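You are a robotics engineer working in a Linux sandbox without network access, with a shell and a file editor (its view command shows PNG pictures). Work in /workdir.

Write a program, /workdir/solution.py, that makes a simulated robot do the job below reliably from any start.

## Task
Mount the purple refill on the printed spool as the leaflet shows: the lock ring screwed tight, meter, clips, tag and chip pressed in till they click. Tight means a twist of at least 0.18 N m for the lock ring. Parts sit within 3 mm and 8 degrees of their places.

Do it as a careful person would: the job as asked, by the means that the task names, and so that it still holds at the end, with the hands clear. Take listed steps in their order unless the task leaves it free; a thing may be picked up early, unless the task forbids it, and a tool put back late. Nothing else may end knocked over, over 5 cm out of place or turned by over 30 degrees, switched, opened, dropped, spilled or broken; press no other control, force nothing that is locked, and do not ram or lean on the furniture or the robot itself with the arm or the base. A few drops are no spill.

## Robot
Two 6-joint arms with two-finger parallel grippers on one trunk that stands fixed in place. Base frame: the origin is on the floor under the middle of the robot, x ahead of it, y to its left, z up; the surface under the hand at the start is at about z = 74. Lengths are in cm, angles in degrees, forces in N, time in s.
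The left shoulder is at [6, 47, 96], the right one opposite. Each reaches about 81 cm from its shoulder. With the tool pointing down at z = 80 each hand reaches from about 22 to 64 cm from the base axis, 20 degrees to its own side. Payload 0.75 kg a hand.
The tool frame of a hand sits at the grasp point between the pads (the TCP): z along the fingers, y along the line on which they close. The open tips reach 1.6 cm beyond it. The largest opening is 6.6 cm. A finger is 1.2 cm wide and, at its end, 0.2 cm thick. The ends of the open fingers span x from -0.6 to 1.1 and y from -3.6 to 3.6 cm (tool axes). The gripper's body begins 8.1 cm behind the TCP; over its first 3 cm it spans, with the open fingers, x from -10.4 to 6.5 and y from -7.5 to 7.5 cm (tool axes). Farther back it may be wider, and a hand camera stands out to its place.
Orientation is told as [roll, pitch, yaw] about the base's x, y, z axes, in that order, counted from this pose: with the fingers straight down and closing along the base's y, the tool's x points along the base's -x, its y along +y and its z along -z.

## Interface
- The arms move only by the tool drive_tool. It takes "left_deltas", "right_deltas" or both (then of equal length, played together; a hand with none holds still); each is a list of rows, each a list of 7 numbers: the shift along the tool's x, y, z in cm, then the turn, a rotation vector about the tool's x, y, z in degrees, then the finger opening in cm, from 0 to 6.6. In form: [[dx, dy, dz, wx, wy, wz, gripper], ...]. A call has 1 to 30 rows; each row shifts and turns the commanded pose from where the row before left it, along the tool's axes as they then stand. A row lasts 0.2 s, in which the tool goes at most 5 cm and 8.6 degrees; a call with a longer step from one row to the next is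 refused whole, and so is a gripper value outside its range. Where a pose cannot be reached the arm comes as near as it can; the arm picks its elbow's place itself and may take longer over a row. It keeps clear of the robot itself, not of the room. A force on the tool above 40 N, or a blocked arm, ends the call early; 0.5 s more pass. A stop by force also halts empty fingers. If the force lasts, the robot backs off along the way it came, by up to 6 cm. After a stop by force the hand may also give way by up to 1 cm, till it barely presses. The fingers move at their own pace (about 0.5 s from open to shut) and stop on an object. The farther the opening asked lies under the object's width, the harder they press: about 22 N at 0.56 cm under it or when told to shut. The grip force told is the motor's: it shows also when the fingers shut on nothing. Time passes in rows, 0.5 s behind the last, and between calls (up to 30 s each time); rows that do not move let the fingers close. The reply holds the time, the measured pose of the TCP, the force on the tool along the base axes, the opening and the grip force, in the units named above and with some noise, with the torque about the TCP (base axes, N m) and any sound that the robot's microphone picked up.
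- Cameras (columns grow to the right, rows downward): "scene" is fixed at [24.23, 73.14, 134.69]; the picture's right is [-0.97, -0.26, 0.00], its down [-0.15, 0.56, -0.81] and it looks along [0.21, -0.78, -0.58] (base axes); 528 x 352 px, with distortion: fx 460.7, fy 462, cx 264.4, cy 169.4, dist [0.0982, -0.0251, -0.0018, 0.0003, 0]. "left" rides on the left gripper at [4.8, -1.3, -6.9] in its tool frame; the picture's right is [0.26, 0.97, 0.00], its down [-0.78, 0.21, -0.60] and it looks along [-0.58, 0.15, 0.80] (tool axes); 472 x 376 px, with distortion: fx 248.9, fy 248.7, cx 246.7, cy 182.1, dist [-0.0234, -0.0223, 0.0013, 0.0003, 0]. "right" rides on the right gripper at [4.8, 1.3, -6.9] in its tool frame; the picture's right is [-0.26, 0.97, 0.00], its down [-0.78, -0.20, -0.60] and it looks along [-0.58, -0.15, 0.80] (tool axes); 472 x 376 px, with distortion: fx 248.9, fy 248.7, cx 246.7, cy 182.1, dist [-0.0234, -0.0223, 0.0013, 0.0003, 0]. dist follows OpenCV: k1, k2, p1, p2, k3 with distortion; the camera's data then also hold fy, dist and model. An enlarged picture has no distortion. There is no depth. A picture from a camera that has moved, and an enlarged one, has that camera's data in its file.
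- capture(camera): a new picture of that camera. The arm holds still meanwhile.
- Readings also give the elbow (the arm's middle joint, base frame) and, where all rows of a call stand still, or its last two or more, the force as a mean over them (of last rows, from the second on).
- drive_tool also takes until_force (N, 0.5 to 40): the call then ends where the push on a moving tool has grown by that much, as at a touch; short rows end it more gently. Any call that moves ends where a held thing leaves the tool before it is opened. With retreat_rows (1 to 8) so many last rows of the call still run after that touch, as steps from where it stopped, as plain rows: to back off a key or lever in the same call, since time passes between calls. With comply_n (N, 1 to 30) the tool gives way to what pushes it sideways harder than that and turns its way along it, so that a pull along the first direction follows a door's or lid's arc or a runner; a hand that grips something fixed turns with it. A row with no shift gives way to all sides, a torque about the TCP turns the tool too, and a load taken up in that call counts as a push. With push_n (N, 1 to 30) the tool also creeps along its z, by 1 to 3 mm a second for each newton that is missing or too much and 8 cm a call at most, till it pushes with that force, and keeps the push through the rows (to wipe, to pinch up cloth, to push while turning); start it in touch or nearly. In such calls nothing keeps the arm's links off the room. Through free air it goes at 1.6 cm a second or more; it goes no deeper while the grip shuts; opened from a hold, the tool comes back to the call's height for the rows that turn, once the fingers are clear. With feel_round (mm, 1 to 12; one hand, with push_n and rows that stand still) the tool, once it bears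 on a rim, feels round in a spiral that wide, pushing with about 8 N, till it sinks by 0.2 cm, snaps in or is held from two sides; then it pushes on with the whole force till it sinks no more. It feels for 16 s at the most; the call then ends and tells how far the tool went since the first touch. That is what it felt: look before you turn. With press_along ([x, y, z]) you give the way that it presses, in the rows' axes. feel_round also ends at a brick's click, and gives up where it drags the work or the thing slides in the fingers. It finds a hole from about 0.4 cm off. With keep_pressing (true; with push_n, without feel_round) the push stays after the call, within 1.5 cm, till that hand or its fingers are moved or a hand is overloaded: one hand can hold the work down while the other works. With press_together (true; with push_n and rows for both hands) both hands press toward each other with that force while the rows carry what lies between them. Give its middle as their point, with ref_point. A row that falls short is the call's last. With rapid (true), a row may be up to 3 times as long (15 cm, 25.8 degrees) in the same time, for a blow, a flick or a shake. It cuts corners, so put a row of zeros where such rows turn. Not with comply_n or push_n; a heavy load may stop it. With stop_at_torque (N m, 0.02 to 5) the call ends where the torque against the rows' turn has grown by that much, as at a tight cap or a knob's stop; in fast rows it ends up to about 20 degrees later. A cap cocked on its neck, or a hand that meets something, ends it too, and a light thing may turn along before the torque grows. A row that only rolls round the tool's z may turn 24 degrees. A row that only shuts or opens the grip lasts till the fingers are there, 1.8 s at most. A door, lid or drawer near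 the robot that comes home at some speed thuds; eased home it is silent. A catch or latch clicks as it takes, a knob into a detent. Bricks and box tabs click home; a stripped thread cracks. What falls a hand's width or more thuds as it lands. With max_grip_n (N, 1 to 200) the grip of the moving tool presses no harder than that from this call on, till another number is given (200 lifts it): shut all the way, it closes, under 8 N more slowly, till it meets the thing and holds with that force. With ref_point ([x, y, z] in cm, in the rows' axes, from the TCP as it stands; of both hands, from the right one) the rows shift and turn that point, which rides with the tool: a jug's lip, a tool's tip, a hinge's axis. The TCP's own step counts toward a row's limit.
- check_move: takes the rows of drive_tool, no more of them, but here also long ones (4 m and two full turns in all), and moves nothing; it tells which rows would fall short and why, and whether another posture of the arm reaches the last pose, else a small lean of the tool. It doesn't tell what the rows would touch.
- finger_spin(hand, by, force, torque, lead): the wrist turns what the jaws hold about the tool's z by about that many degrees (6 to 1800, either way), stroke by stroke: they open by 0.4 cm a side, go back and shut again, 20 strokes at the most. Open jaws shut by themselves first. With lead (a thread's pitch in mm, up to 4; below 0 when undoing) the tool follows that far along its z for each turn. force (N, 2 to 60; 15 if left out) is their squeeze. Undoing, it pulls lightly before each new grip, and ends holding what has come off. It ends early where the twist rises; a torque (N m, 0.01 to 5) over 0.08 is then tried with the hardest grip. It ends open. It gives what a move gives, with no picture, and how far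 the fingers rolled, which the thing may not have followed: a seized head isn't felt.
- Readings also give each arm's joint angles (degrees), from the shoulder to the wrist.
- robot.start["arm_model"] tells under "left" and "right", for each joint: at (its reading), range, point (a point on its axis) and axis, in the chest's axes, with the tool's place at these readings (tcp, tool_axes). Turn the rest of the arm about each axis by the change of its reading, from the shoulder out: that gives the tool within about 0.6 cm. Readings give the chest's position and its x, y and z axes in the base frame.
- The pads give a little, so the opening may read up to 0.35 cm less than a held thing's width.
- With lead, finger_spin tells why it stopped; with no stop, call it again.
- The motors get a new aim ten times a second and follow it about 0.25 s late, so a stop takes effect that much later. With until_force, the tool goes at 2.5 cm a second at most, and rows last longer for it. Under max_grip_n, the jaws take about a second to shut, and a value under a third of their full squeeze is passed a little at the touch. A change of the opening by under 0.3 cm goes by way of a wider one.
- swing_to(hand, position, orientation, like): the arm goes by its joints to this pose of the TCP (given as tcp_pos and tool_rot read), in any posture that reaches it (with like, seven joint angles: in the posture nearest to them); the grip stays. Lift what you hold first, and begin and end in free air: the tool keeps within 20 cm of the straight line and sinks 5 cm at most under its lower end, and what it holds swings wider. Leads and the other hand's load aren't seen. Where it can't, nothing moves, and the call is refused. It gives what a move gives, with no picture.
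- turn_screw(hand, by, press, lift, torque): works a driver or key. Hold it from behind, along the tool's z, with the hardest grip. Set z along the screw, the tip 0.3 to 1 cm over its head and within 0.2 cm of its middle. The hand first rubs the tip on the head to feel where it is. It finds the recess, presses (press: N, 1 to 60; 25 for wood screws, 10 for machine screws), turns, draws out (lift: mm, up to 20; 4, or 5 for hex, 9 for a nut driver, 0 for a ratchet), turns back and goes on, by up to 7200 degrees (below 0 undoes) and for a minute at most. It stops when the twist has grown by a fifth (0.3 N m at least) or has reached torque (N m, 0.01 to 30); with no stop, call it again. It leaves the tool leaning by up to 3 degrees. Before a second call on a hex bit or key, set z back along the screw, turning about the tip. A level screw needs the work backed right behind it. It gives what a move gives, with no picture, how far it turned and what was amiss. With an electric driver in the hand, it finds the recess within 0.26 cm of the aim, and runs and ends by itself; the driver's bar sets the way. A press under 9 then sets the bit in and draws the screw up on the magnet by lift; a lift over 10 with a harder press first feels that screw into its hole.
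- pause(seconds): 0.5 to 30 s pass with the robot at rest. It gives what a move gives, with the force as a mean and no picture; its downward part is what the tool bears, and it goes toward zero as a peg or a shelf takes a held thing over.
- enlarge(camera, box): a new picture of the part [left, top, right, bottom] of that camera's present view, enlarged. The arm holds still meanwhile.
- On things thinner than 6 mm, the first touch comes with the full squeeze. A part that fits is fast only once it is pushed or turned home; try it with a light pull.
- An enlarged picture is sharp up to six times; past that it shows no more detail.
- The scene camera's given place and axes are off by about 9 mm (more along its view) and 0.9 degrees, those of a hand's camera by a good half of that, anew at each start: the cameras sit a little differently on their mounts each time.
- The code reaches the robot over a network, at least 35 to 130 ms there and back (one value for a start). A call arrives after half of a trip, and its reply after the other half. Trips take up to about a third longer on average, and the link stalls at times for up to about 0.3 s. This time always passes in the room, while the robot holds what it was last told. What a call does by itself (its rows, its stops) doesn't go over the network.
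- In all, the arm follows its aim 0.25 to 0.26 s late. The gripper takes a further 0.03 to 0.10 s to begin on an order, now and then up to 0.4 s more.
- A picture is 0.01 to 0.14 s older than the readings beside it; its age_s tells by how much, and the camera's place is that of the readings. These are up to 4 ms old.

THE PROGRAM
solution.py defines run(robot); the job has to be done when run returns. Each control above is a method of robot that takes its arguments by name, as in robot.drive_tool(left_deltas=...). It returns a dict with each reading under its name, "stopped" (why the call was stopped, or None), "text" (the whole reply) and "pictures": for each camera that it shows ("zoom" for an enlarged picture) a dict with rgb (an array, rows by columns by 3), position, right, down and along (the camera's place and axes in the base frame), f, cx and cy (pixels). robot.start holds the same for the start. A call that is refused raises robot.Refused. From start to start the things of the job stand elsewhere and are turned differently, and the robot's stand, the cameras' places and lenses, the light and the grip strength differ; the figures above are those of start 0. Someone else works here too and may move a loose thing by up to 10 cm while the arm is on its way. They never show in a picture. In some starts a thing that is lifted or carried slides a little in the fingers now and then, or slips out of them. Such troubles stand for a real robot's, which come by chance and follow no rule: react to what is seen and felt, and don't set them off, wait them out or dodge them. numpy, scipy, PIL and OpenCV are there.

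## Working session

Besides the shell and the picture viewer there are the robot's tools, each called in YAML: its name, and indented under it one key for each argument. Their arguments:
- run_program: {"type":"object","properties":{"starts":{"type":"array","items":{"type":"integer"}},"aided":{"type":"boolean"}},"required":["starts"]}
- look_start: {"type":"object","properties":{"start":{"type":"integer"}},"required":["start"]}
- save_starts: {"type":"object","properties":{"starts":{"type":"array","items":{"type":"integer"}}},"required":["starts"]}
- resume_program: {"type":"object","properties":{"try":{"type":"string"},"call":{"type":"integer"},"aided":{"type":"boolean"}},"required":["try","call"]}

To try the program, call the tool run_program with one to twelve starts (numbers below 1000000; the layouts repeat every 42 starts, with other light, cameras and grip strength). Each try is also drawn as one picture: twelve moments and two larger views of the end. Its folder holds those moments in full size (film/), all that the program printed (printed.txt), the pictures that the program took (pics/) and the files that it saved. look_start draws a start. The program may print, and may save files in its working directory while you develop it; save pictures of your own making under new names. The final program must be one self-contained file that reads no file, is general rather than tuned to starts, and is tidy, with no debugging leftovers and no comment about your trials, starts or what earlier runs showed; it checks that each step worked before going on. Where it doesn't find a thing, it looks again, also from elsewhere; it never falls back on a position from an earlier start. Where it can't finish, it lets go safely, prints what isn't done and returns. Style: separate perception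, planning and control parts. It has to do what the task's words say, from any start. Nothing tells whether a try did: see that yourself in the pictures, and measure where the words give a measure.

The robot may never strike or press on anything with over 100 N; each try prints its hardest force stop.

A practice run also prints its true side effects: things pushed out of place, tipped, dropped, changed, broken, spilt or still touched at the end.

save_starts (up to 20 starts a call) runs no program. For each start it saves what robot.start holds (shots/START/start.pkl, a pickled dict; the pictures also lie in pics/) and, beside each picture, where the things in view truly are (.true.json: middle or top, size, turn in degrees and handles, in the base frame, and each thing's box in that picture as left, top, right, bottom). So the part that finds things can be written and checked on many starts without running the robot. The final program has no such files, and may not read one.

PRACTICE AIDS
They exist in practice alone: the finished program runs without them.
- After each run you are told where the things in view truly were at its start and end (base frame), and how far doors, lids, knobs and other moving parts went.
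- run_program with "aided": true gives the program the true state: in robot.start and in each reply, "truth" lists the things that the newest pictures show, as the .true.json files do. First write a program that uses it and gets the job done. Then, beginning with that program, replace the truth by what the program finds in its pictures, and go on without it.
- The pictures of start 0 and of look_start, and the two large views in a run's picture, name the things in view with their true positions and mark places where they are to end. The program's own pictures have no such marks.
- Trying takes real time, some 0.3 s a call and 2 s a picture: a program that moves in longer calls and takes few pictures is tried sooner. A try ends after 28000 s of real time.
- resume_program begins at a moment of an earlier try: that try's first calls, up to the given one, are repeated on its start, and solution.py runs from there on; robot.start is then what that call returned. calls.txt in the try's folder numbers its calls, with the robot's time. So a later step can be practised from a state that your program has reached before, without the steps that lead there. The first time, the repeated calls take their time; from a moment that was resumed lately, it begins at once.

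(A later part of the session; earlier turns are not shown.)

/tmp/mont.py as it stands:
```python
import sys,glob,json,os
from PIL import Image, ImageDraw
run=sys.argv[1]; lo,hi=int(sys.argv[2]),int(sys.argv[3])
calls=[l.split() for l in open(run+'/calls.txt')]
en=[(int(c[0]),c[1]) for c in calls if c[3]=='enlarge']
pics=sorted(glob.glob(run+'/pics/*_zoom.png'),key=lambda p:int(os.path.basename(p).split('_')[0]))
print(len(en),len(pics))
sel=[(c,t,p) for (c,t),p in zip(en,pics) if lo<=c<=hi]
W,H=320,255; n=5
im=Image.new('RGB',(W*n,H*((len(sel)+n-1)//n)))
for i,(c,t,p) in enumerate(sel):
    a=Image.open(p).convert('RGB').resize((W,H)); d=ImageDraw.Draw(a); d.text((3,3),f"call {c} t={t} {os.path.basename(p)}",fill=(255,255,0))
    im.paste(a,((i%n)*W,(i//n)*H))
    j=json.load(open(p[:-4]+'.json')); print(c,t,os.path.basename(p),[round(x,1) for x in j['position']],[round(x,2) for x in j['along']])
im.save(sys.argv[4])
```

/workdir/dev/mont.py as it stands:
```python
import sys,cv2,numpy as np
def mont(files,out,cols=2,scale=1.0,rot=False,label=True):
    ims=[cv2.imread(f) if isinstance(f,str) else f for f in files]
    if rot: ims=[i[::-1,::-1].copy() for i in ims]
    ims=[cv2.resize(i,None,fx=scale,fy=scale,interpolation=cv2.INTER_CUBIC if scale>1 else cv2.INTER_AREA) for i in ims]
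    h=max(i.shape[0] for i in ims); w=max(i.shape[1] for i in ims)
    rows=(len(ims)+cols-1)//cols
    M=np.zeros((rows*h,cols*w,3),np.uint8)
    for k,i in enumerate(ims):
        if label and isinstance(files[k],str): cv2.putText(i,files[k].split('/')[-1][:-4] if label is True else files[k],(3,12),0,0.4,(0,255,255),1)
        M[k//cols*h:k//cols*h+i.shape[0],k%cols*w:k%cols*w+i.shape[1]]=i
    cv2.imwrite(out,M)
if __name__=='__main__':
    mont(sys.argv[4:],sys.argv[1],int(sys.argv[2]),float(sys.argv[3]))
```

run_program:
  starts: [83,109,100,88,91,96,105,108,74,81,126,79]

```text
start 83: the program ran to its end; ended at 831 s after 651 calls; force stops 0; side effects: none; picture: runs/053_start83/film.png
truly, at the start (base frame, cm): spool hub middle [47.5, 22.1, 77.5], turned 89.0 degrees; refill coil middle [49.9, 36.9, 76.1], turned 93.0 degrees; spool flange middle [57.4, -3.2, 74.6], turned 85.0 degrees; desiccant pod middle [54.9, 9.8, 76.8], turned -102.0 degrees; lock ring middle [39.0, 2.3, 74.6], turned -121.0 degrees; humidity meter middle [64.1, 23.5, 74.8], turned 168.0 degrees; filament clip middle [37.8, 32.7, 74.6], turned 161.0 degrees; filament clip middle [35.7, 36.9, 74.6], turned -138.0 degrees; material tag middle [37.1, -8.7, 74.6], turned -148.0 degrees; colour chip middle [34.5, 14.2, 74.6], turned 160.0 degrees; blue pulley middle [47.0, 48.0, 74.8], turned 90.0 degrees; brown mailer right inner wall middle [42.3, 57.9, 74.1], turned to -0.0 degrees (shut 90.0, open 0.0)
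truly, at the end (base frame, cm): spool hub middle [37.4, 29.4, 77.5], turned 150.0 degrees; refill coil middle [37.4, 29.5, 76.5], turned 122.0 degrees; spool flange middle [37.4, 29.4, 79.2], turned 150.0 degrees; lock ring middle [37.4, 29.4, 80.4], turned -67.0 degrees; humidity meter middle [37.4, 29.4, 81.2], turned 150.0 degrees; filament clip middle [42.8, 26.3, 79.7], turned 150.0 degrees; filament clip middle [32.0, 32.6, 79.7], turned 151.0 degrees; material tag middle [39.7, 33.4, 79.6], turned -30.0 degrees; colour chip middle [35.1, 25.5, 79.6], turned 59.0 degrees; blue pulley middle [47.0, 48.0, 74.8], turned 90.0 degrees; brown mailer right inner wall middle [42.3, 57.9, 74.1], turned to -0.0 degrees (shut 90.0, open 0.0); brown mailer right wall top middle [42.3, 61.2, 74.1], turned to -0.0 degrees (shut 90.0, open 0.0); brown mailer right front ear middle [34.2, 65.8, 74.1], turned to -0.0 degrees (shut 90.0, open 0.0); brown mailer right outer wall middle [42.3, 64.6, 74.1], turned to -0.0 degrees (shut 90.0, open 0.0); brown mailer right back ear middle [50.4, 65.8, 74.1], turned to 0.0 degrees (shut 90.0, open 0.0); folded blue t-shirt middle [65.0, -29.8, 77.1], turned -89.0 degrees
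truly, parts that move: brown mailer right inner wall turns from 90 (shut) to 0 (open) degrees: -0 at the start, -0 to -0 on the way, -0 at the end; brown mailer right wall top turns from 90 (shut) to 0 (open) degrees: -0 at the start, -0 to -0 on the way, -0 at the end; brown mailer right outer wall turns from 90 (shut) to 0 (open) degrees: -0 at the start, -0 to -0 on the way, -0 at the end; brown mailer right back ear turns from 90 (shut) to 0 (open) degrees: 0 at the start, 0 to 0 on the way, 0 at the end; brown mailer right front ear turns from 90 (shut) to 0 (open) degrees: -0 at the start, -0 to -0 on the way, -0 at the end; brown mailer right lid wing turns from 90 (shut) to 0 (open) degrees: 0 at the start, 0 to 0 on the way, 0 at the end
Done: the calibration.
Done: the hub.
Done: the coil.
Done: the flange.
Done: the lock ring.
Done: screwing the lock ring tight.
Done: the pod.
Done: the meter.
Done: the clip.
Done: the clip.
Done: the tag.
Done: the chip.
The refill is mounted.

start 109: the program ran to its end; ended at 862 s after 691 calls; force stops 0; side effects: none; picture: runs/053_start109/film.png
truly, at the start (base frame, cm): spool hub middle [57.7, 14.2, 77.5], turned -101.0 degrees; refill coil middle [61.0, 34.5, 76.1], turned -90.0 degrees; spool flange middle [52.8, -4.2, 74.6], turned 91.0 degrees; desiccant pod middle [42.2, 28.4, 76.8], turned -9.0 degrees; lock ring middle [40.7, 2.7, 74.6], turned -91.0 degrees; humidity meter middle [44.6, 42.8, 74.8], turned -6.0 degrees; filament clip middle [43.8, 22.0, 74.6], turned -141.0 degrees; filament clip middle [48.0, 31.5, 74.6], turned -90.0 degrees; material tag middle [43.4, 13.9, 74.6], turned 122.0 degrees; colour chip middle [38.7, -6.9, 74.6], turned 68.0 degrees; blue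 pulley middle [52.0, 48.0, 74.8], turned 90.0 degrees; brown mailer right inner wall middle [47.3, 57.9, 74.1], turned to -0.0 degrees (shut 90.0, open 0.0)
truly, at the end (base frame, cm): spool hub middle [42.8, 17.2, 77.5], turned -106.0 degrees; refill coil middle [42.8, 17.1, 76.5], turned -105.0 degrees; spool flange middle [42.8, 17.2, 79.2], turned -106.0 degrees; desiccant pod middle [42.8, 17.3, 77.2], turned 20.0 degrees; lock ring middle [42.8, 17.2, 80.4], turned -157.0 degrees; humidity meter middle [42.8, 17.2, 81.2], turned -107.0 degrees; filament clip middle [41.0, 11.2, 79.7], turned -106.0 degrees; filament clip middle [44.6, 23.3, 79.7], turned -106.0 degrees; material tag middle [38.4, 18.5, 79.6], turned -106.0 degrees; colour chip middle [47.2, 15.9, 79.6], turned 75.0 degrees; blue pulley middle [52.0, 48.0, 74.8], turned 90.0 degrees; brown mailer right inner wall middle [47.3, 57.9, 74.1], turned to -0.0 degrees (shut 90.0, open 0.0); brown mailer right front ear middle [39.2, 65.8, 74.1], turned to -0.0 degrees (shut 90.0, open 0.0); brown mailer right wall top middle [47.3, 61.2, 74.1], turned to -0.0 degrees (shut 90.0, open 0.0); brown mailer right outer wall middle [47.3, 64.6, 74.1], turned to -0.0 degrees (shut 90.0, open 0.0)
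truly, parts that move: brown mailer right inner wall turns from 90 (shut) to 0 (open) degrees: -0 at the start, -0 to -0 on the way, -0 at the end; brown mailer right wall top turns from 90 (shut) to 0 (open) degrees: -0 at the start, -0 to -0 on the way, -0 at the end; brown mailer right outer wall turns from 90 (shut) to 0 (open) degrees: -0 at the start, -0 to -0 on the way, -0 at the end; brown mailer right back ear turns from 90 (shut) to 0 (open) degrees: 0 at the start, 0 to 0 on the way, 0 at the end; brown mailer right front ear turns from 90 (shut) to 0 (open) degrees: -0 at the start, -0 to -0 on the way, -0 at the end; brown mailer right lid wing turns from 90 (shut) to 0 (open) degrees: 0 at the start, 0 to 0 on the way, 0 at the end
Done: the calibration.
Done: the hub.
Done: the coil.
Trouble with the flange: the flange slipped out of the fingers.
Done: the flange.
Done: the lock ring.
Done: screwing the lock ring tight.
Done: the pod.
Done: the meter.
Done: the clip.
Done: the clip.
Done: the tag.
Trouble with the chip: the chip is not where it was.
Done: the chip.
The refill is mounted.

start 100: the program ran to its end; ended at 908 s after 631 calls; force stops 0; side effects: none; picture: runs/053_start100/film.png
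truly, at the start (base frame, cm): spool hub middle [47.5, 11.2, 77.5], turned -88.0 degrees; refill coil middle [52.6, 30.5, 76.1], turned -114.0 degrees; spool flange middle [48.7, -6.3, 74.6], turned 81.0 degrees; desiccant pod middle [38.9, 28.0, 76.8], turned -55.0 degrees; lock ring middle [29.5, 2.4, 74.6], turned -78.0 degrees; humidity meter middle [30.1, 25.9, 74.8], turned 92.0 degrees; filament clip middle [26.9, -5.5, 74.6], turned -8.0 degrees; filament clip middle [32.6, 33.5, 74.6], turned 126.0 degrees; material tag middle [31.4, -9.2, 74.6], turned 166.0 degrees; colour chip middle [36.8, -6.8, 74.6], turned -29.0 degrees; blue pulley middle [42.0, 43.0, 74.8], turned 90.0 degrees; leaflet middle [74.4, 17.3, 87.3], turned -89.0 degrees; brown mailer right inner wall middle [37.3, 52.9, 74.1], turned to -0.0 degrees (shut 90.0, open 0.0); brown mailer right wall top middle [37.3, 56.2, 74.1], turned to -0.0 degrees (shut 90.0, open 0.0)
truly, at the end (base frame, cm): spool hub middle [38.4, 15.2, 77.5], turned -164.0 degrees; refill coil middle [38.4, 15.3, 76.5], turned 140.0 degrees; spool flange middle [38.4, 15.2, 79.2], turned -165.0 degrees; desiccant pod middle [38.3, 15.2, 77.2], turned -84.0 degrees; lock ring middle [38.4, 15.2, 80.4], turned -159.0 degrees; humidity meter middle [38.4, 15.2, 81.2], turned 15.0 degrees; filament clip middle [32.3, 13.6, 79.7], turned 15.0 degrees; filament clip middle [44.4, 16.9, 79.7], turned -165.0 degrees; material tag middle [37.1, 19.7, 79.6], turned -164.0 degrees; colour chip middle [39.6, 10.8, 79.6], turned -75.0 degrees; blue pulley middle [42.0, 43.0, 74.8], turned 90.0 degrees; brown mailer right inner wall middle [37.3, 52.9, 74.1], turned to -0.0 degrees (shut 90.0, open 0.0); brown mailer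 right wall top middle [37.3, 56.2, 74.1], turned to -0.0 degrees (shut 90.0, open 0.0); brown mailer right front ear middle [29.2, 60.8, 74.1], turned to -0.0 degrees (shut 90.0, open 0.0); brown mailer right outer wall middle [37.3, 59.6, 74.1], turned to -0.0 degrees (shut 90.0, open 0.0); brown mailer right back ear middle [45.4, 60.8, 74.1], turned to 0.0 degrees (shut 90.0, open 0.0)
truly, parts that move: brown mailer right inner wall turns from 90 (shut) to 0 (open) degrees: -0 at the start, -0 to -0 on the way, -0 at the end; brown mailer right wall top turns from 90 (shut) to 0 (open) degrees: -0 at the start, -0 to -0 on the way, -0 at the end; brown mailer right outer wall turns from 90 (shut) to 0 (open) degrees: -0 at the start, -0 to -0 on the way, -0 at the end; brown mailer right back ear turns from 90 (shut) to 0 (open) degrees: 0 at the start, 0 to 0 on the way, 0 at the end; brown mailer right front ear turns from 90 (shut) to 0 (open) degrees: -0 at the start, -0 to -0 on the way, -0 at the end; brown mailer right lid wing turns from 90 (shut) to 0 (open) degrees: 0 at the start, 0 to 0 on the way, 0 at the end
Done: the calibration.
Done: the hub.
Done: the coil.
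Done: the flange.
Done: the lock ring.
Done: screwing the lock ring tight.
Done: the pod.
Done: the meter.
Done: the clip.
Done: the clip.
Done: the tag.
Done: the chip.
The refill is mounted.

start 88: the program ran to its end; ended at 1074 s after 785 calls; force stops 5, the hardest at 63 N; side effects: none; picture: runs/053_start88/film.png
truly, at the start (base frame, cm): spool hub middle [52.5, 16.9, 77.5], turned -90.0 degrees; refill coil middle [51.1, 33.9, 76.1], turned -160.0 degrees; spool flange middle [57.6, -0.9, 74.6], turned -107.0 degrees; desiccant pod middle [38.3, 33.5, 76.8], turned -91.0 degrees; lock ring middle [33.2, 6.5, 74.6], turned -92.0 degrees; humidity meter middle [63.5, 33.1, 74.8], turned 172.0 degrees; filament clip middle [40.7, 3.3, 74.6], turned -19.0 degrees; filament clip middle [45.7, -8.3, 74.6], turned -63.0 degrees; material tag middle [42.2, 14.5, 74.6], turned -136.0 degrees; colour chip middle [42.2, 22.8, 74.6], turned 136.0 degrees; blue pulley middle [47.0, 48.0, 74.8], turned 90.0 degrees; brown mailer right inner wall middle [42.3, 57.9, 74.1], turned to -0.0 degrees (shut 90.0, open 0.0); brown mailer right wall top middle [42.3, 61.2, 74.1], turned to -0.0 degrees (shut 90.0, open 0.0); folded blue t-shirt middle [65.0, -29.8, 77.1], turned -89.0 degrees; folded blue t-shirt middle [65.8, -29.3, 75.0], turned -91.0 degrees
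truly, at the end (base frame, cm): spool hub middle [36.9, 21.3, 77.5], turned -134.0 degrees; refill coil middle [36.8, 21.2, 76.5], turned 137.0 degrees; spool flange middle [36.9, 21.3, 79.2], turned -134.0 degrees; desiccant pod middle [36.8, 21.2, 77.2], turned -127.0 degrees; lock ring middle [36.9, 21.3, 80.4], turned -126.0 degrees; humidity meter middle [36.9, 21.3, 81.2], turned -134.0 degrees; filament clip middle [32.5, 16.7, 79.7], turned -134.0 degrees; filament clip middle [41.2, 25.8, 79.7], turned 46.0 degrees; material tag middle [33.5, 24.4, 79.6], turned -133.0 degrees; colour chip middle [40.2, 18.1, 79.6], turned -134.0 degrees; blue pulley middle [47.0, 48.0, 74.8], turned 90.0 degrees; brown mailer right inner wall middle [42.3, 57.9, 74.1], turned to -0.0 degrees (shut 90.0, open 0.0); brown mailer right wall top middle [42.3, 61.2, 74.1], turned to -0.0 degrees (shut 90.0, open 0.0); brown mailer right front ear middle [34.2, 65.8, 74.1], turned to -0.0 degrees (shut 90.0, open 0.0); brown mailer right outer wall middle [42.3, 64.6, 74.1], turned to -0.0 degrees (shut 90.0, open 0.0); brown mailer right back ear middle [50.4, 65.8, 74.1], turned to 0.0 degrees (shut 90.0, open 0.0)
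truly, parts that move: brown mailer right inner wall turns from 90 (shut) to 0 (open) degrees: -0 at the start, -0 to -0 on the way, -0 at the end; brown mailer right wall top turns from 90 (shut) to 0 (open) degrees: -0 at the start, -0 to -0 on the way, -0 at the end; brown mailer right outer wall turns from 90 (shut) to 0 (open) degrees: -0 at the start, -0 to -0 on the way, -0 at the end; brown mailer right front ear turns from 90 (shut) to 0 (open) degrees: -0 at the start, -0 to -0 on the way, -0 at the end; brown mailer right back ear turns from 90 (shut) to 0 (open) degrees: 0 at the start, 0 to 0 on the way, 0 at the end; brown mailer right lid wing turns from 90 (shut) to 0 (open) degrees: 0 at the start, 0 to 0 on the way, 0 at the end
Done: the calibration.
Trouble with the hub: stopped in row 4 (left hand): the force on the tool passed its limit at 52 N (the readings are from after the stop); the commanded pose is now the measured one.
Trouble with the hub: stopped in row 3 (left hand): the force on the tool passed its limit at 44 N (the readings are from after the stop); the commanded pose is now the measured one.
Trouble with the hub: stopped in row 3 (left hand): the force on the tool passed its limit at 63 N (the readings are from after the stop); the commanded pose is now the measured one.
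Trouble with the hub: stopped in row 2 (left hand): the force on the tool passed its limit at 40 N (the readings are from after the stop); the commanded pose is now the measured one.
Trouble with the hub: stopped in row 2 (left hand): the force on the tool passed its limit at 40 N (the readings are from after the stop); the commanded pose is now the measured one.
Done: the hub.
Done: the coil.
Done: the flange.
Done: the lock ring.
Done: screwing the lock ring tight.
Done: the pod.
Done: the meter.
Done: the clip.
Done: the clip.
Done: the tag.
Done: the chip.
The refill is mounted.

start 91: the program ran to its end; ended at 1213 s after 793 calls; force stops 0; side effects: none; picture: runs/053_start91/film.png
truly, at the start (base frame, cm): spool hub middle [55.3, 0.1, 77.5], turned -81.0 degrees; refill coil middle [56.9, 19.0, 76.1], turned 120.0 degrees; spool flange middle [58.9, -19.2, 74.6], turned -127.0 degrees; desiccant pod middle [44.3, 17.9, 76.8], turned -2.0 degrees; lock ring middle [39.7, -1.7, 74.6], turned -96.0 degrees; humidity meter middle [37.3, 17.0, 74.8], turned 130.0 degrees; filament clip middle [42.9, -23.3, 74.6], turned -80.0 degrees; filament clip middle [40.8, 10.1, 74.6], turned 47.0 degrees; material tag middle [46.4, -19.4, 74.6], turned 81.0 degrees; colour chip middle [39.0, -14.7, 74.6], turned 52.0 degrees; folded blue t-shirt middle [70.0, -44.8, 77.1], turned -89.0 degrees; folded blue t-shirt middle [70.8, -44.3, 75.0], turned -91.0 degrees
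truly, at the end (base frame, cm): spool hub middle [43.2, 16.6, 77.5], turned 104.0 degrees; refill coil middle [43.2, 16.6, 76.5], turned -45.0 degrees; spool flange middle [43.2, 16.6, 79.2], turned 103.0 degrees; desiccant pod middle [43.1, 16.4, 77.2], turned -18.0 degrees; lock ring middle [43.2, 16.6, 80.4], turned 36.0 degrees; humidity meter middle [43.2, 16.6, 81.2], turned -77.0 degrees; filament clip middle [44.6, 10.4, 79.7], turned 103.0 degrees; filament clip middle [41.7, 22.7, 79.7], turned 103.0 degrees; material tag middle [47.6, 17.6, 79.6], turned 104.0 degrees; colour chip middle [38.7, 15.5, 79.6], turned -166.0 degrees; brown mailer right front ear middle [39.2, 50.8, 74.1], turned to -0.0 degrees (shut 90.0, open 0.0); brown mailer right inner wall middle [47.3, 42.9, 74.1], turned to -0.0 degrees (shut 90.0, open 0.0); brown mailer right wall top middle [47.3, 46.2, 74.1], turned to -0.0 degrees (shut 90.0, open 0.0); brown mailer right outer wall middle [47.3, 49.6, 74.1], turned to -0.0 degrees (shut 90.0, open 0.0); blue pulley middle [52.0, 33.0, 74.8], turned 90.0 degrees; brown mailer front wall middle [39.1, 61.5, 74.1], turned to 0.0 degrees (shut 90.0, open 0.0)
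truly, parts that move: brown mailer right inner wall turns from 90 (shut) to 0 (open) degrees: -0 at the start, -0 to -0 on the way, -0 at the end; brown mailer right wall top turns from 90 (shut) to 0 (open) degrees: -0 at the start, -0 to -0 on the way, -0 at the end; brown mailer right outer wall turns from 90 (shut) to 0 (open) degrees: -0 at the start, -0 to -0 on the way, -0 at the end; brown mailer right front ear turns from 90 (shut) to 0 (open) degrees: -0 at the start, -0 to -0 on the way, -0 at the end; brown mailer right back ear turns from 90 (shut) to 0 (open) degrees: 0 at the start, 0 to 0 on the way, 0 at the end; brown mailer front wall turns from 90 (shut) to 0 (open) degrees: 0 at the start, 0 to 0 on the way, 0 at the end; brown mailer right lid wing turns from 90 (shut) to 0 (open) degrees: 0 at the start, 0 to 0 on the way, 0 at the end
Done: the calibration.
Done: the hub.
Done: the coil.
Done: the flange.
Done: the lock ring.
Done: screwing the lock ring tight.
Done: the pod.
Done: the meter.
Done: the clip.
Done: the clip.
Done: the tag.
Done: the chip.
The refill is mounted.

start 96: the program ran to its end; ended at 1080 s after 790 calls; force stops 0; side effects: none; picture: runs/053_start96/film.png
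truly, at the start (base frame, cm): spool hub middle [51.7, 5.7, 77.5], turned -4.0 degrees; refill coil middle [48.9, 21.9, 76.1], turned -96.0 degrees; spool flange middle [35.7, -25.1, 74.6], turned 85.0 degrees; desiccant pod middle [30.0, 4.2, 76.8], turned -7.0 degrees; lock ring middle [38.5, 1.1, 74.6], turned -119.0 degrees; humidity meter middle [37.6, 19.9, 74.8], turned -42.0 degrees; filament clip middle [53.6, -22.6, 74.6], turned 106.0 degrees; filament clip middle [28.2, 28.6, 74.6], turned -4.0 degrees; material tag middle [38.0, 8.9, 74.6], turned -63.0 degrees; colour chip middle [33.7, -14.2, 74.6], turned 50.0 degrees; blue pulley middle [42.0, 33.0, 74.8], turned 90.0 degrees
truly, at the end (base frame, cm): spool hub middle [45.1, -12.9, 77.5], turned 131.0 degrees; refill coil middle [45.1, -12.8, 76.5], turned 21.0 degrees; spool flange middle [45.1, -12.9, 79.2], turned 130.0 degrees; desiccant pod middle [45.1, -12.8, 77.2], turned -57.0 degrees; lock ring middle [45.1, -12.9, 80.4], turned -40.0 degrees; humidity meter middle [45.1, -12.9, 81.2], turned -50.0 degrees; filament clip middle [41.0, -8.1, 79.7], turned 131.0 degrees; filament clip middle [49.2, -17.7, 79.7], turned -49.0 degrees; material tag middle [48.6, -9.9, 79.6], turned -50.0 degrees; colour chip middle [41.6, -15.9, 79.6], turned 40.0 degrees; brown mailer right inner wall middle [37.3, 42.9, 74.1], turned to -0.0 degrees (shut 90.0, open 0.0); brown mailer right wall top middle [37.3, 46.2, 74.1], turned to -0.0 degrees (shut 90.0, open 0.0); brown mailer right front ear middle [29.2, 50.8, 74.1], turned to -0.0 degrees (shut 90.0, open 0.0); blue pulley middle [42.0, 33.0, 74.8], turned 90.0 degrees; brown mailer right outer wall middle [37.3, 49.6, 74.1], turned to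 -0.0 degrees (shut 90.0, open 0.0); brown mailer right back ear middle [45.4, 50.8, 74.1], turned to 0.0 degrees (shut 90.0, open 0.0)
truly, parts that move: brown mailer right inner wall turns from 90 (shut) to 0 (open) degrees: -0 at the start, -0 to -0 on the way, -0 at the end; brown mailer right wall top turns from 90 (shut) to 0 (open) degrees: -0 at the start, -0 to -0 on the way, -0 at the end; brown mailer right outer wall turns from 90 (shut) to 0 (open) degrees: -0 at the start, -0 to -0 on the way, -0 at the end; brown mailer right back ear turns from 90 (shut) to 0 (open) degrees: 0 at the start, 0 to 0 on the way, 0 at the end; brown mailer right front ear turns from 90 (shut) to 0 (open) degrees: -0 at the start, -0 to -0 on the way, -0 at the end; brown mailer right lid wing turns from 90 (shut) to 0 (open) degrees: 0 at the start, 0 to 0 on the way, 0 at the end
Done: the calibration.
Done: the hub.
Done: the coil.
Done: the flange.
Done: the lock ring.
Done: screwing the lock ring tight.
Done: the pod.
Done: the meter.
Done: the clip.
Trouble with the clip: the clip is not where it was.
Done: the clip.
Done: the tag.
Done: the chip.
The refill is mounted.

start 105: the program ran to its end; ended at 842 s after 617 calls; force stops 0; side effects: none; picture: runs/053_start105/film.png
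truly, at the start (base frame, cm): spool hub middle [48.6, 0.5, 77.5], turned 95.0 degrees; refill coil middle [50.3, 21.5, 76.1], turned -177.0 degrees; spool flange middle [45.2, -17.7, 74.6], turned 94.0 degrees; desiccant pod middle [40.1, 17.9, 76.8], turned 62.0 degrees; lock ring middle [31.0, -3.2, 74.6], turned -83.0 degrees; humidity meter middle [29.6, 23.7, 74.8], turned -178.0 degrees; filament clip middle [40.2, 11.6, 74.6], turned -177.0 degrees; filament clip middle [38.2, 24.8, 74.6], turned -123.0 degrees; material tag middle [33.2, 8.0, 74.6], turned -74.0 degrees; colour chip middle [25.4, -2.8, 74.6], turned -95.0 degrees; blue pulley middle [42.0, 33.0, 74.8], turned 90.0 degrees; brown mailer right inner wall middle [37.3, 42.9, 74.1], turned to -0.0 degrees (shut 90.0, open 0.0); brown mailer right wall top middle [37.3, 46.2, 74.1], turned to -0.0 degrees (shut 90.0, open 0.0); leaflet middle [75.1, 10.7, 87.3], turned -85.0 degrees
truly, at the end (base frame, cm): spool hub middle [36.6, -2.9, 77.5], turned 108.0 degrees; refill coil middle [36.6, -2.9, 76.5], turned -111.0 degrees; spool flange middle [36.6, -2.9, 79.2], turned 108.0 degrees; desiccant pod middle [36.5, -2.9, 77.2], turned 49.0 degrees; lock ring middle [36.6, -2.9, 80.4], turned -125.0 degrees; humidity meter middle [36.6, -2.9, 81.2], turned 107.0 degrees; filament clip middle [34.7, 3.1, 79.7], turned 108.0 degrees; filament clip middle [38.5, -9.0, 79.7], turned -73.0 degrees; material tag middle [41.0, -1.6, 79.6], turned -72.0 degrees; colour chip middle [32.2, -4.3, 79.6], turned -162.0 degrees; brown mailer right inner wall middle [37.3, 42.9, 74.1], turned to -0.0 degrees (shut 90.0, open 0.0); brown mailer right front ear middle [29.2, 50.8, 74.1], turned to -0.0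 degrees (shut 90.0, open 0.0); brown mailer right wall top middle [37.3, 46.2, 74.1], turned to -0.0 degrees (shut 90.0, open 0.0); blue pulley middle [42.0, 33.0, 74.8], turned 90.0 degrees; brown mailer right outer wall middle [37.3, 49.6, 74.1], turned to -0.0 degrees (shut 90.0, open 0.0); brown mailer right back ear middle [45.4, 50.8, 74.1], turned to 0.0 degrees (shut 90.0, open 0.0)
truly, parts that move: brown mailer right inner wall turns from 90 (shut) to 0 (open) degrees: -0 at the start, -0 to -0 on the way, -0 at the end; brown mailer right wall top turns from 90 (shut) to 0 (open) degrees: -0 at the start, -0 to -0 on the way, -0 at the end; brown mailer right outer wall turns from 90 (shut) to 0 (open) degrees: -0 at the start, -0 to -0 on the way, -0 at the end; brown mailer right back ear turns from 90 (shut) to 0 (open) degrees: 0 at the start, 0 to 0 on the way, 0 at the end; brown mailer right front ear turns from 90 (shut) to 0 (open) degrees: -0 at the start, -0 to -0 on the way, -0 at the end; brown mailer right lid wing turns from 90 (shut) to 0 (open) degrees: 0 at the start, 0 to 0 on the way, 0 at the end
Done: the calibration.
Done: the hub.
Done: the coil.
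Done: the flange.
Done: the lock ring.
Done: screwing the lock ring tight.
Done: the pod.
Done: the meter.
Done: the clip.
Done: the clip.
Done: the tag.
Done: the chip.
The refill is mounted.

start 108: the program ran to its end; ended at 1085 s after 782 calls; force stops 0; side effects: none; picture: runs/053_start108/film.png
truly, at the start (base frame, cm): spool hub middle [52.2, 6.5, 77.5], turned 5.0 degrees; refill coil middle [55.9, 24.2, 76.1], turned 90.0 degrees; spool flange middle [53.3, -18.1, 74.6], turned 178.0 degrees; desiccant pod middle [34.8, 20.6, 76.8], turned 53.0 degrees; lock ring middle [36.7, -3.7, 74.6], turned -69.0 degrees; humidity meter middle [34.7, 31.0, 74.8], turned 26.0 degrees; filament clip middle [49.0, -7.9, 74.6], turned 93.0 degrees; filament clip middle [33.9, 13.4, 74.6], turned -80.0 degrees; material tag middle [38.6, 9.0, 74.6], turned 42.0 degrees; colour chip middle [62.2, -2.5, 74.6], turned 84.0 degrees; folded blue t-shirt middle [65.0, -39.8, 77.1], turned -89.0 degrees; blue pulley middle [47.0, 38.0, 74.8], turned 90.0 degrees; folded blue t-shirt middle [65.8, -39.3, 75.0], turned -91.0 degrees
truly, at the end (base frame, cm): spool hub middle [35.9, -4.0, 77.5], turned -61.0 degrees; refill coil middle [36.0, -3.9, 76.5], turned -46.0 degrees; spool flange middle [35.9, -4.0, 79.2], turned -61.0 degrees; desiccant pod middle [35.9, -4.1, 77.2], turned 36.0 degrees; lock ring middle [35.9, -4.0, 80.4], turned -98.0 degrees; humidity meter middle [35.9, -4.0, 81.2], turned -61.0 degrees; filament clip middle [39.0, -9.5, 79.7], turned 119.0 degrees; filament clip middle [32.9, 1.5, 79.7], turned -61.0 degrees; material tag middle [31.9, -6.2, 79.6], turned 119.0 degrees; colour chip middle [40.0, -1.8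, 79.6], turned 119.0 degrees; brown mailer right inner wall middle [42.3, 47.9, 74.1], turned to -0.0 degrees (shut 90.0, open 0.0); brown mailer right front ear middle [34.2, 55.8, 74.1], turned to -0.0 degrees (shut 90.0, open 0.0); blue pulley middle [47.0, 38.0, 74.8], turned 90.0 degrees; brown mailer right wall top middle [42.3, 51.2, 74.1], turned to -0.0 degrees (shut 90.0, open 0.0); brown mailer right outer wall middle [42.3, 54.6, 74.1], turned to -0.0 degrees (shut 90.0, open 0.0); brown mailer right back ear middle [50.4, 55.8, 74.1], turned to 0.0 degrees (shut 90.0, open 0.0)
truly, parts that move: brown mailer right inner wall turns from 90 (shut) to 0 (open) degrees: -0 at the start, -0 to -0 on the way, -0 at the end; brown mailer right wall top turns from 90 (shut) to 0 (open) degrees: -0 at the start, -0 to -0 on the way, -0 at the end; brown mailer right outer wall turns from 90 (shut) to 0 (open) degrees: -0 at the start, -0 to -0 on the way, -0 at the end; brown mailer right front ear turns from 90 (shut) to 0 (open) degrees: -0 at the start, -0 to -0 on the way, -0 at the end; brown mailer right back ear turns from 90 (shut) to 0 (open) degrees: 0 at the start, 0 to 0 on the way, 0 at the end; brown mailer right lid wing turns from 90 (shut) to 0 (open) degrees: 0 at the start, 0 to 0 on the way, 0 at the end; brown mailer front wall turns from 90 (shut) to 0 (open) degrees: 0 at the start, 0 to 0 on the way, 0 at the end
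Done: the calibration.
Done: the hub.
Done: the coil.
Done: the flange.
Done: the lock ring.
Done: screwing the lock ring tight.
Done: the pod.
Done: the meter.
Done: the clip.
Done: the clip.
Done: the tag.
Done: the chip.
The refill is mounted.

start 74: the program ran to its end; ended at 954 s after 697 calls; force stops 0; side effects: none; picture: runs/053_start74/film.png
truly, at the start (base frame, cm): spool hub middle [50.5, -5.1, 77.5], turned -84.0 degrees; refill coil middle [56.9, 14.4, 76.1], turned -145.0 degrees; spool flange middle [53.6, -24.8, 74.6], turned 144.0 degrees; desiccant pod middle [31.7, 1.0, 76.8], turned -134.0 degrees; lock ring middle [38.4, -19.4, 74.6], turned -118.0 degrees; humidity meter middle [37.6, 18.1, 74.8], turned 34.0 degrees; filament clip middle [36.5, 12.1, 74.6], turned -120.0 degrees; filament clip middle [61.7, -10.4, 74.6], turned 97.0 degrees; material tag middle [39.0, -2.8, 74.6], turned 165.0 degrees; colour chip middle [31.1, -4.7, 74.6], turned -34.0 degrees; blue pulley middle [47.0, 28.0, 74.8], turned 90.0 degrees; folded blue t-shirt middle [65.0, -49.8, 77.1], turned -89.0 degrees; folded blue t-shirt middle [65.9, -49.3, 75.0], turned -91.0 degrees; brown mailer right inner wall middle [42.3, 37.9, 74.1], turned to -0.0 degrees (shut 90.0, open 0.0); brown mailer right wall top middle [42.3, 41.2, 74.1], turned to -0.0 degrees (shut 90.0, open 0.0)
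truly, at the end (base frame, cm): spool hub middle [35.8, -18.1, 77.5], turned 71.0 degrees; refill coil middle [35.8, -18.1, 76.5], turned 61.0 degrees; spool flange middle [35.8, -18.1, 79.2], turned 71.0 degrees; desiccant pod middle [35.9, -18.2, 77.2], turned -169.0 degrees; lock ring middle [35.8, -18.1, 80.4], turned 79.0 degrees; humidity meter middle [35.8, -18.1, 81.2], turned 71.0 degrees; filament clip middle [33.7, -24.1, 79.7], turned -109.0 degrees; material tag middle [40.2, -19.6, 79.6], turned 71.0 degrees; colour chip middle [31.5, -16.6, 79.6], turned -109.0 degrees; brown mailer right front ear middle [34.2, 45.8, 74.1], turned to -0.0 degrees (shut 90.0, open 0.0); brown mailer right inner wall middle [42.3, 37.9, 74.1], turned to -0.0 degrees (shut 90.0, open 0.0); brown mailer right wall top middle [42.3, 41.2, 74.1], turned to -0.0 degrees (shut 90.0, open 0.0); brown mailer right outer wall middle [42.3, 44.6, 74.1], turned to -0.0 degrees (shut 90.0, open 0.0); brown mailer front wall middle [34.1, 56.5, 74.1], turned to 0.0 degrees (shut 90.0, open 0.0); blue pulley middle [47.0, 28.0, 74.8], turned 90.0 degrees; brown mailer middle [42.3, 56.5, 74.1], turned -90.0 degrees
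truly, parts that move: brown mailer right inner wall turns from 90 (shut) to 0 (open) degrees: -0 at the start, -0 to -0 on the way, -0 at the end; brown mailer right wall top turns from 90 (shut) to 0 (open) degrees: -0 at the start, -0 to -0 on the way, -0 at the end; brown mailer right outer wall turns from 90 (shut) to 0 (open) degrees: -0 at the start, -0 to -0 on the way, -0 at the end; brown mailer right front ear turns from 90 (shut) to 0 (open) degrees: -0 at the start, -0 to -0 on the way, -0 at the end; brown mailer right back ear turns from 90 (shut) to 0 (open) degrees: 0 at the start, 0 to 0 on the way, 0 at the end; brown mailer front wall turns from 90 (shut) to 0 (open) degrees: 0 at the start, 0 to 0 on the way, 0 at the end
Done: the calibration.
Done: the hub.
Done: the coil.
Done: the flange.
Done: the lock ring.
Done: screwing the lock ring tight.
Done: the pod.
Done: the meter.
Done: the clip.
Done: the clip.
Done: the tag.
Done: the chip.
The refill is mounted.

start 81: the program ran to its end; ended at 803 s after 599 calls; force stops 0; side effects: none; picture: runs/053_start81/film.png
truly, at the start (base frame, cm): spool hub middle [48.6, 17.0, 77.5], turned -103.0 degrees; refill coil middle [50.6, 36.1, 76.1], turned 86.0 degrees; spool flange middle [53.1, -1.2, 74.6], turned 176.0 degrees; desiccant pod middle [28.8, 30.4, 76.8], turned -170.0 degrees; lock ring middle [27.3, 20.5, 74.6], turned -99.0 degrees; humidity meter middle [38.9, 32.9, 74.8], turned -109.0 degrees; filament clip middle [27.5, -7.9, 74.6], turned -95.0 degrees; filament clip middle [39.2, -7.5, 74.6], turned -133.0 degrees; material tag middle [36.6, 15.6, 74.6], turned 62.0 degrees; colour chip middle [35.0, 11.6, 74.6], turned 154.0 degrees; blue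 pulley middle [42.0, 48.0, 74.8], turned 90.0 degrees
truly, at the end (base frame, cm): spool hub middle [48.0, 16.6, 77.5], turned 51.0 degrees; refill coil middle [47.9, 16.6, 76.5], turned -165.0 degrees; spool flange middle [48.0, 16.6, 79.2], turned 51.0 degrees; desiccant pod middle [47.8, 16.6, 77.2], turned -148.0 degrees; lock ring middle [48.0, 16.6, 80.4], turned 12.0 degrees; humidity meter middle [48.0, 16.6, 81.2], turned -129.0 degrees; filament clip middle [44.0, 11.7, 79.7], turned -130.0 degrees; filament clip middle [51.9, 21.5, 79.7], turned -129.0 degrees; material tag middle [51.5, 13.7, 79.6], turned 51.0 degrees; colour chip middle [44.4, 19.5, 79.6], turned 141.0 degrees; blue pulley middle [42.0, 48.0, 74.8], turned 90.0 degrees; brown mailer right inner wall middle [37.3, 57.9, 74.1], turned to -0.0 degrees (shut 90.0, open 0.0); brown mailer right wall top middle [37.3, 61.2, 74.1], turned to -0.0 degrees (shut 90.0, open 0.0); brown mailer right front ear middle [29.2, 65.8, 74.1], turned to -0.0 degrees (shut 90.0, open 0.0); brown mailer right outer wall middle [37.3, 64.6, 74.1], turned to -0.0 degrees (shut 90.0, open 0.0); folded blue t-shirt middle [60.0, -29.8, 77.1], turned -89.0 degrees
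truly, parts that move: brown mailer right inner wall turns from 90 (shut) to 0 (open) degrees: -0 at the start, -0 to -0 on the way, -0 at the end; brown mailer right wall top turns from 90 (shut) to 0 (open) degrees: -0 at the start, -0 to -0 on the way, -0 at the end; brown mailer right outer wall turns from 90 (shut) to 0 (open) degrees: -0 at the start, -0 to -0 on the way, -0 at the end; brown mailer right back ear turns from 90 (shut) to 0 (open) degrees: 0 at the start, 0 to 0 on the way, 0 at the end; brown mailer right front ear turns from 90 (shut) to 0 (open) degrees: -0 at the start, -0 to -0 on the way, -0 at the end
Done: the calibration.
Done: the hub.
Trouble with the coil: the coil slipped out of the fingers.
Done: the coil.
Done: the flange.
Done: the lock ring.
Done: screwing the lock ring tight.
Done: the pod.
Done: the meter.
Done: the clip.
Done: the clip.
Done: the tag.
Done: the chip.
The refill is mounted.

start 126: the program ran to its end; ended at 945 s after 725 calls; force stops 0; side effects: none; picture: runs/053_start126/film.png
truly, at the start (base frame, cm): spool hub middle [52.0, 6.0, 77.5], turned -90.0 degrees; refill coil middle [52.8, 22.8, 76.1], turned 47.0 degrees; spool flange middle [50.2, -13.6, 74.6], turned -157.0 degrees; desiccant pod middle [63.0, -0.3, 76.8], turned 153.0 degrees; lock ring middle [38.2, 6.8, 74.6], turned -112.0 degrees; humidity meter middle [36.6, 26.2, 74.8], turned -157.0 degrees; filament clip middle [32.0, -0.5, 74.6], turned 127.0 degrees; filament clip middle [34.5, -18.6, 74.6], turned -36.0 degrees; material tag middle [33.1, 14.5, 74.6], turned -82.0 degrees; colour chip middle [62.6, -6.4, 74.6], turned -146.0 degrees; blue pulley middle [47.0, 38.0, 74.8], turned 90.0 degrees
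truly, at the end (base frame, cm): spool hub middle [37.0, 25.8, 77.5], turned 176.0 degrees; refill coil middle [36.9, 25.9, 76.5], turned -46.0 degrees; spool flange middle [37.0, 25.8, 79.2], turned 176.0 degrees; desiccant pod middle [36.9, 26.0, 77.2], turned 149.0 degrees; lock ring middle [37.0, 25.8, 80.4], turned -147.0 degrees; humidity meter middle [37.0, 25.8, 81.2], turned 175.0 degrees; filament clip middle [30.7, 26.3, 79.7], turned 176.0 degrees; filament clip middle [43.3, 25.4, 79.7], turned -4.0 degrees; material tag middle [37.3, 30.4, 79.6], turned 176.0 degrees; colour chip middle [36.6, 21.3, 79.6], turned 176.0 degrees; brown mailer right inner wall middle [42.3, 47.9, 74.1], turned to -0.0 degrees (shut 90.0, open 0.0); blue pulley middle [47.0, 38.0, 74.8], turned 90.0 degrees; brown mailer right front ear middle [34.2, 55.8, 74.1], turned to -0.0 degrees (shut 90.0, open 0.0); brown mailer right wall top middle [42.3, 51.2, 74.1], turned to -0.0 degrees (shut 90.0, open 0.0); brown mailer right outer wall middle [42.3, 54.6, 74.1], turned to -0.0 degrees (shut 90.0, open 0.0); brown mailer right back ear middle [50.4, 55.8, 74.1], turned to 0.0 degrees (shut 90.0, open 0.0)
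truly, parts that move: brown mailer right inner wall turns from 90 (shut) to 0 (open) degrees: -0 at the start, -0 to -0 on the way, -0 at the end; brown mailer right wall top turns from 90 (shut) to 0 (open) degrees: -0 at the start, -0 to -0 on the way, -0 at the end; brown mailer right outer wall turns from 90 (shut) to 0 (open) degrees: -0 at the start, -0 to -0 on the way, -0 at the end; brown mailer right back ear turns from 90 (shut) to 0 (open) degrees: 0 at the start, 0 to 0 on the way, 0 at the end; brown mailer right front ear turns from 90 (shut) to 0 (open) degrees: -0 at the start, -0 to -0 on the way, -0 at the end
Done: the calibration.
Done: the hub.
Done: the coil.
Done: the flange.
Done: the lock ring.
Done: screwing the lock ring tight.
Done: the pod.
Done: the meter.
Done: the clip.
Done: the clip.
Done: the tag.
Done: the chip.
The refill is mounted.

start 79: the program ran to its end; ended at 894 s after 609 calls; force stops 0; side effects: none; picture: runs/053_start79/film.png
truly, at the start (base frame, cm): spool hub middle [52.3, 4.1, 77.5], turned -44.0 degrees; refill coil middle [51.7, 23.3, 76.1], turned 165.0 degrees; spool flange middle [54.4, -15.7, 74.6], turned -163.0 degrees; desiccant pod middle [37.5, 31.5, 76.8], turned 25.0 degrees; lock ring middle [32.7, -4.3, 74.6], turned -79.0 degrees; humidity meter middle [36.7, 20.4, 74.8], turned -137.0 degrees; filament clip middle [41.9, -10.7, 74.6], turned 45.0 degrees; filament clip middle [43.2, 33.1, 74.6], turned 63.0 degrees; material tag middle [37.3, -11.2, 74.6], turned -118.0 degrees; colour chip middle [30.5, 7.2, 74.6], turned -146.0 degrees; blue pulley middle [47.0, 38.0, 74.8], turned 90.0 degrees; folded blue t-shirt middle [65.0, -39.8, 77.1], turned -89.0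 degrees
truly, at the end (base frame, cm): spool hub middle [42.0, 10.9, 77.5], turned 77.0 degrees; refill coil middle [42.0, 10.9, 76.5], turned -121.0 degrees; spool flange middle [42.0, 10.9, 79.2], turned 77.0 degrees; desiccant pod middle [41.9, 11.0, 77.2], turned -29.0 degrees; lock ring middle [42.0, 10.9, 80.4], turned 54.0 degrees; humidity meter middle [42.0, 10.9, 81.2], turned -103.0 degrees; filament clip middle [40.6, 4.7, 79.7], turned 77.0 degrees; filament clip middle [43.4, 17.0, 79.7], turned 77.0 degrees; material tag middle [46.5, 9.9, 79.6], turned -102.0 degrees; colour chip middle [37.5, 11.9, 79.6], turned -102.0 degrees; brown mailer right inner wall middle [42.3, 47.9, 74.1], turned to -0.0 degrees (shut 90.0, open 0.0); blue pulley middle [47.0, 38.0, 74.8], turned 90.0 degrees; brown mailer right front ear middle [34.2, 55.8, 74.1], turned to -0.0 degrees (shut 90.0, open 0.0); brown mailer right wall top middle [42.3, 51.2, 74.1], turned to -0.0 degrees (shut 90.0, open 0.0); brown mailer right outer wall middle [42.3, 54.6, 74.1], turned to -0.0 degrees (shut 90.0, open 0.0); brown mailer right back ear middle [50.4, 55.8, 74.1], turned to 0.0 degrees (shut 90.0, open 0.0)
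truly, parts that move: brown mailer right inner wall turns from 90 (shut) to 0 (open) degrees: -0 at the start, -0 to -0 on the way, -0 at the end; brown mailer right wall top turns from 90 (shut) to 0 (open) degrees: -0 at the start, -0 to -0 on the way, -0 at the end; brown mailer right outer wall turns from 90 (shut) to 0 (open) degrees: -0 at the start, -0 to -0 on the way, -0 at the end; brown mailer right front ear turns from 90 (shut) to 0 (open) degrees: -0 at the start, -0 to -0 on the way, -0 at the end; brown mailer right back ear turns from 90 (shut) to 0 (open) degrees: 0 at the start, 0 to 0 on the way, 0 at the end
Done: the calibration.
Done: the hub.
Done: the coil.
Done: the flange.
Done: the lock ring.
Done: screwing the lock ring tight.
Done: the pod.
Done: the meter.
Done: the clip.
Done: the clip.
Done: the tag.
Done: the chip.
The refill is mounted.
```

```bash
cd /workdir; sed -n 50,260p runs/053_start88/calls.txt | awk '{printf "%s %s %s;", $1,$2,substr($4,1,2)}'; echo; python3 /tmp/mont.py runs/053_start88 84 175 /tmp/m88.png; ls runs/053_start88/film
```

```text
50 62.5 dr;51 62.6 en;52 63.8 en;53 64.1 en;54 69.9 dr;55 70.0 en;56 71.2 en;57 71.5 en;58 74.1 dr;59 77.5 dr;60 77.6 en;61 77.9 en;62 83.2 dr;63 83.3 en;64 88.0 dr;65 89.3 dr;66 91.7 dr;67 92.7 dr;68 92.8 en;69 92.9 en;70 93.2 en;71 93.7 en;72 94.2 en;73 94.4 en;74 94.7 en;75 94.9 en;76 95.4 en;77 95.8 en;78 97.6 dr;79 97.7 en;80 97.8 en;81 98.0 en;82 98.3 en;83 98.8 en;84 101.3 dr;85 101.3 en;86 103.1 dr;87 103.1 en;88 104.6 dr;89 105.9 dr;90 108.1 dr;91 108.2 en;92 109.8 dr;93 109.9 en;94 113.2 dr;95 113.3 ch;96 113.4 ch;97 116.1 dr;98 117.2 dr;99 117.3 en;100 118.4 dr;101 119.7 dr;102 120.7 dr;103 120.8 en;104 122.3 dr;105 126.2 dr;106 127.1 dr;107 127.2 en;108 128.7 dr;109 128.8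 en;110 129.9 dr;111 131.8 dr;112 132.9 dr;113 134.5 dr;114 135.9 dr;115 136.0 en;116 137.4 dr;117 141.5 dr;118 142.5 dr;119 143.9 dr;120 143.9 en;121 144.7 ch;122 144.8 ch;123 146.7 dr;124 150.3 dr;125 151.3 dr;126 151.4 en;127 152.5 dr;128 153.7 dr;129 154.7 dr;130 154.8 en;131 156.3 dr;132 160.2 dr;133 164.0 dr;134 165.0 dr;135 165.1 en;136 166.5 dr;137 166.6 en;138 169.0 dr;139 170.2 dr;140 172.7 dr;141 174.5 dr;142 175.6 dr;143 176.8 dr;144 177.9 dr;145 178.9 dr;146 179.9 dr;147 181.0 dr;148 182.1 dr;149 183.2 dr;150 184.2 dr;151 185.5 dr;152 186.9 dr;153 188.0 dr;154 189.0 dr;155 190.2 dr;156 191.6 dr;157 192.8 dr;158 193.8 dr;159 195.0 dr;160 195.9 dr;161 197.1 dr;162 197.1 en;163 199.1 dr;164 203.0 dr;165 204.0 dr;166 205.4 dr;167 205.4 en;168 207.0 dr;169 209.8 dr;170 210.8 dr;171 210.9 en;172 211.1 en;173 211.4 en;174 211.8 en;175 212.4 en;176 212.6 en;177 212.9 en;178 213.2 en;179 215.1 dr;180 215.2 en;181 215.4 en;182 215.6 en;183 216.1 en;184 216.2 en;185 216.7 ch;186 216.7 ch;187 218.9 dr;188 219.0 en;189 219.9 dr;190 221.2 dr;191 222.2 dr;192 222.2 en;193 224.0 dr;194 227.9 dr;195 231.7 dr;196 233.2 dr;197 233.2 en;198 234.5 dr;199 234.6 en;200 236.3 dr;201 238.3 dr;202 239.3 dr;203 239.4 en;204 240.6 dr;205 244.5 dr;206 245.5 dr;207 247.1 dr;208 247.2 en;209 248.2 ch;210 248.3 ch;211 249.7 dr;212 251.6 dr;213 251.7 en;214 252.8 dr;215 254.2 dr;216 255.2 dr;217 255.3 en;218 256.8 dr;219 260.8 dr;220 261.8 dr;221 261.9 en;222 263.9 dr;223 264.0 en;224 266.1 dr;225 268.9 dr;226 269.9 dr;227 270.0 en;228 271.2 dr;229 272.8 dr;230 273.8 dr;231 273.9 en;232 274.9 dr;233 278.7 dr;234 278.8 en;235 279.3 en;236 283.1 dr;237 284.8 dr;238 286.4 dr;239 287.9 dr;240 289.6 dr;241 290.6 dr;242 292.1 dr;243 293.7 dr;244 293.8 en;245 294.0 en;246 295.2 ch;247 295.2 ch;248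 296.6 dr;249 298.5 dr;250 298.6 en;251 299.5 dr;252 301.2 dr;253 302.5 dr;254 302.6 en;255 303.9 dr;256 307.7 dr;257 309.2 dr;258 311.6 dr;259 315.4 dr;260 316.9 dr;
214 214
85 101.3 101_zoom.png [35.9, 35.8, 108.4] [0.76, 0.06, -0.64]
87 103.1 103_zoom.png [24.1, 35.9, 111.7] [0.51, 0.12, -0.85]
91 108.2 108_zoom.png [24.5, -11.3, 110.8] [0.47, -0.03, -0.88]
93 109.9 110_zoom.png [35.6, -12.0, 107.9] [0.73, 0.02, -0.68]
99 117.3 117_zoom.png [36.6, 16.3, 90.4] [0.54, -0.27, -0.79]
103 120.8 121_zoom.png [37.8, 16.4, 85.0] [0.54, -0.28, -0.79]
107 127.2 126_zoom.png [37.8, 16.4, 83.2] [0.54, -0.28, -0.8]
109 128.8 128_zoom.png [37.8, 16.4, 84.8] [0.54, -0.28, -0.8]
115 136.0 136_zoom.png [29.7, 39.1, 85.0] [0.58, -0.14, -0.8]
120 143.9 142_zoom.png [29.6, 39.2, 86.0] [0.58, -0.14, -0.8]
126 151.4 148_zoom.png [43.9, 27.4, 90.2] [-0.27, -0.49, -0.83]
130 154.8 153_zoom.png [44.2, 26.5, 85.3] [-0.26, -0.5, -0.83]
135 165.1 159_zoom.png [44.3, 26.3, 83.4] [-0.27, -0.49, -0.83]
137 166.6 161_zoom.png [44.4, 26.2, 85.5] [-0.27, -0.49, -0.83]
162 197.1 189_zoom.png [40.4, 41.6, 84.2] [0.56, -0.15, -0.81]
167 205.4 195_zoom.png [40.4, 41.5, 84.7] [0.6, -0.19, -0.78]
171 210.9 199_zoom.png [25.4, 9.2, 110.7] [0.52, 0.12, -0.85]
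172 211.1 200_zoom.png [25.4, 9.2, 110.7] [0.52, 0.12, -0.85]
173 211.4 201_zoom.png [25.4, 9.2, 110.7] [0.52, 0.12, -0.85]
174 211.8 202_zoom.png [25.4, 9.1, 110.7] [0.52, 0.12, -0.85]
175 212.4 203_zoom.png [25.4, 9.1, 110.7] [0.52, 0.12, -0.84]
00_0s.png
01_38s.png
02_89s.png
03_129s.png
04_182s.png
05_254s.png
06_389s.png
07_540s.png
08_667s.png
09_780s.png
10_962s.png
11_1074s.png
```

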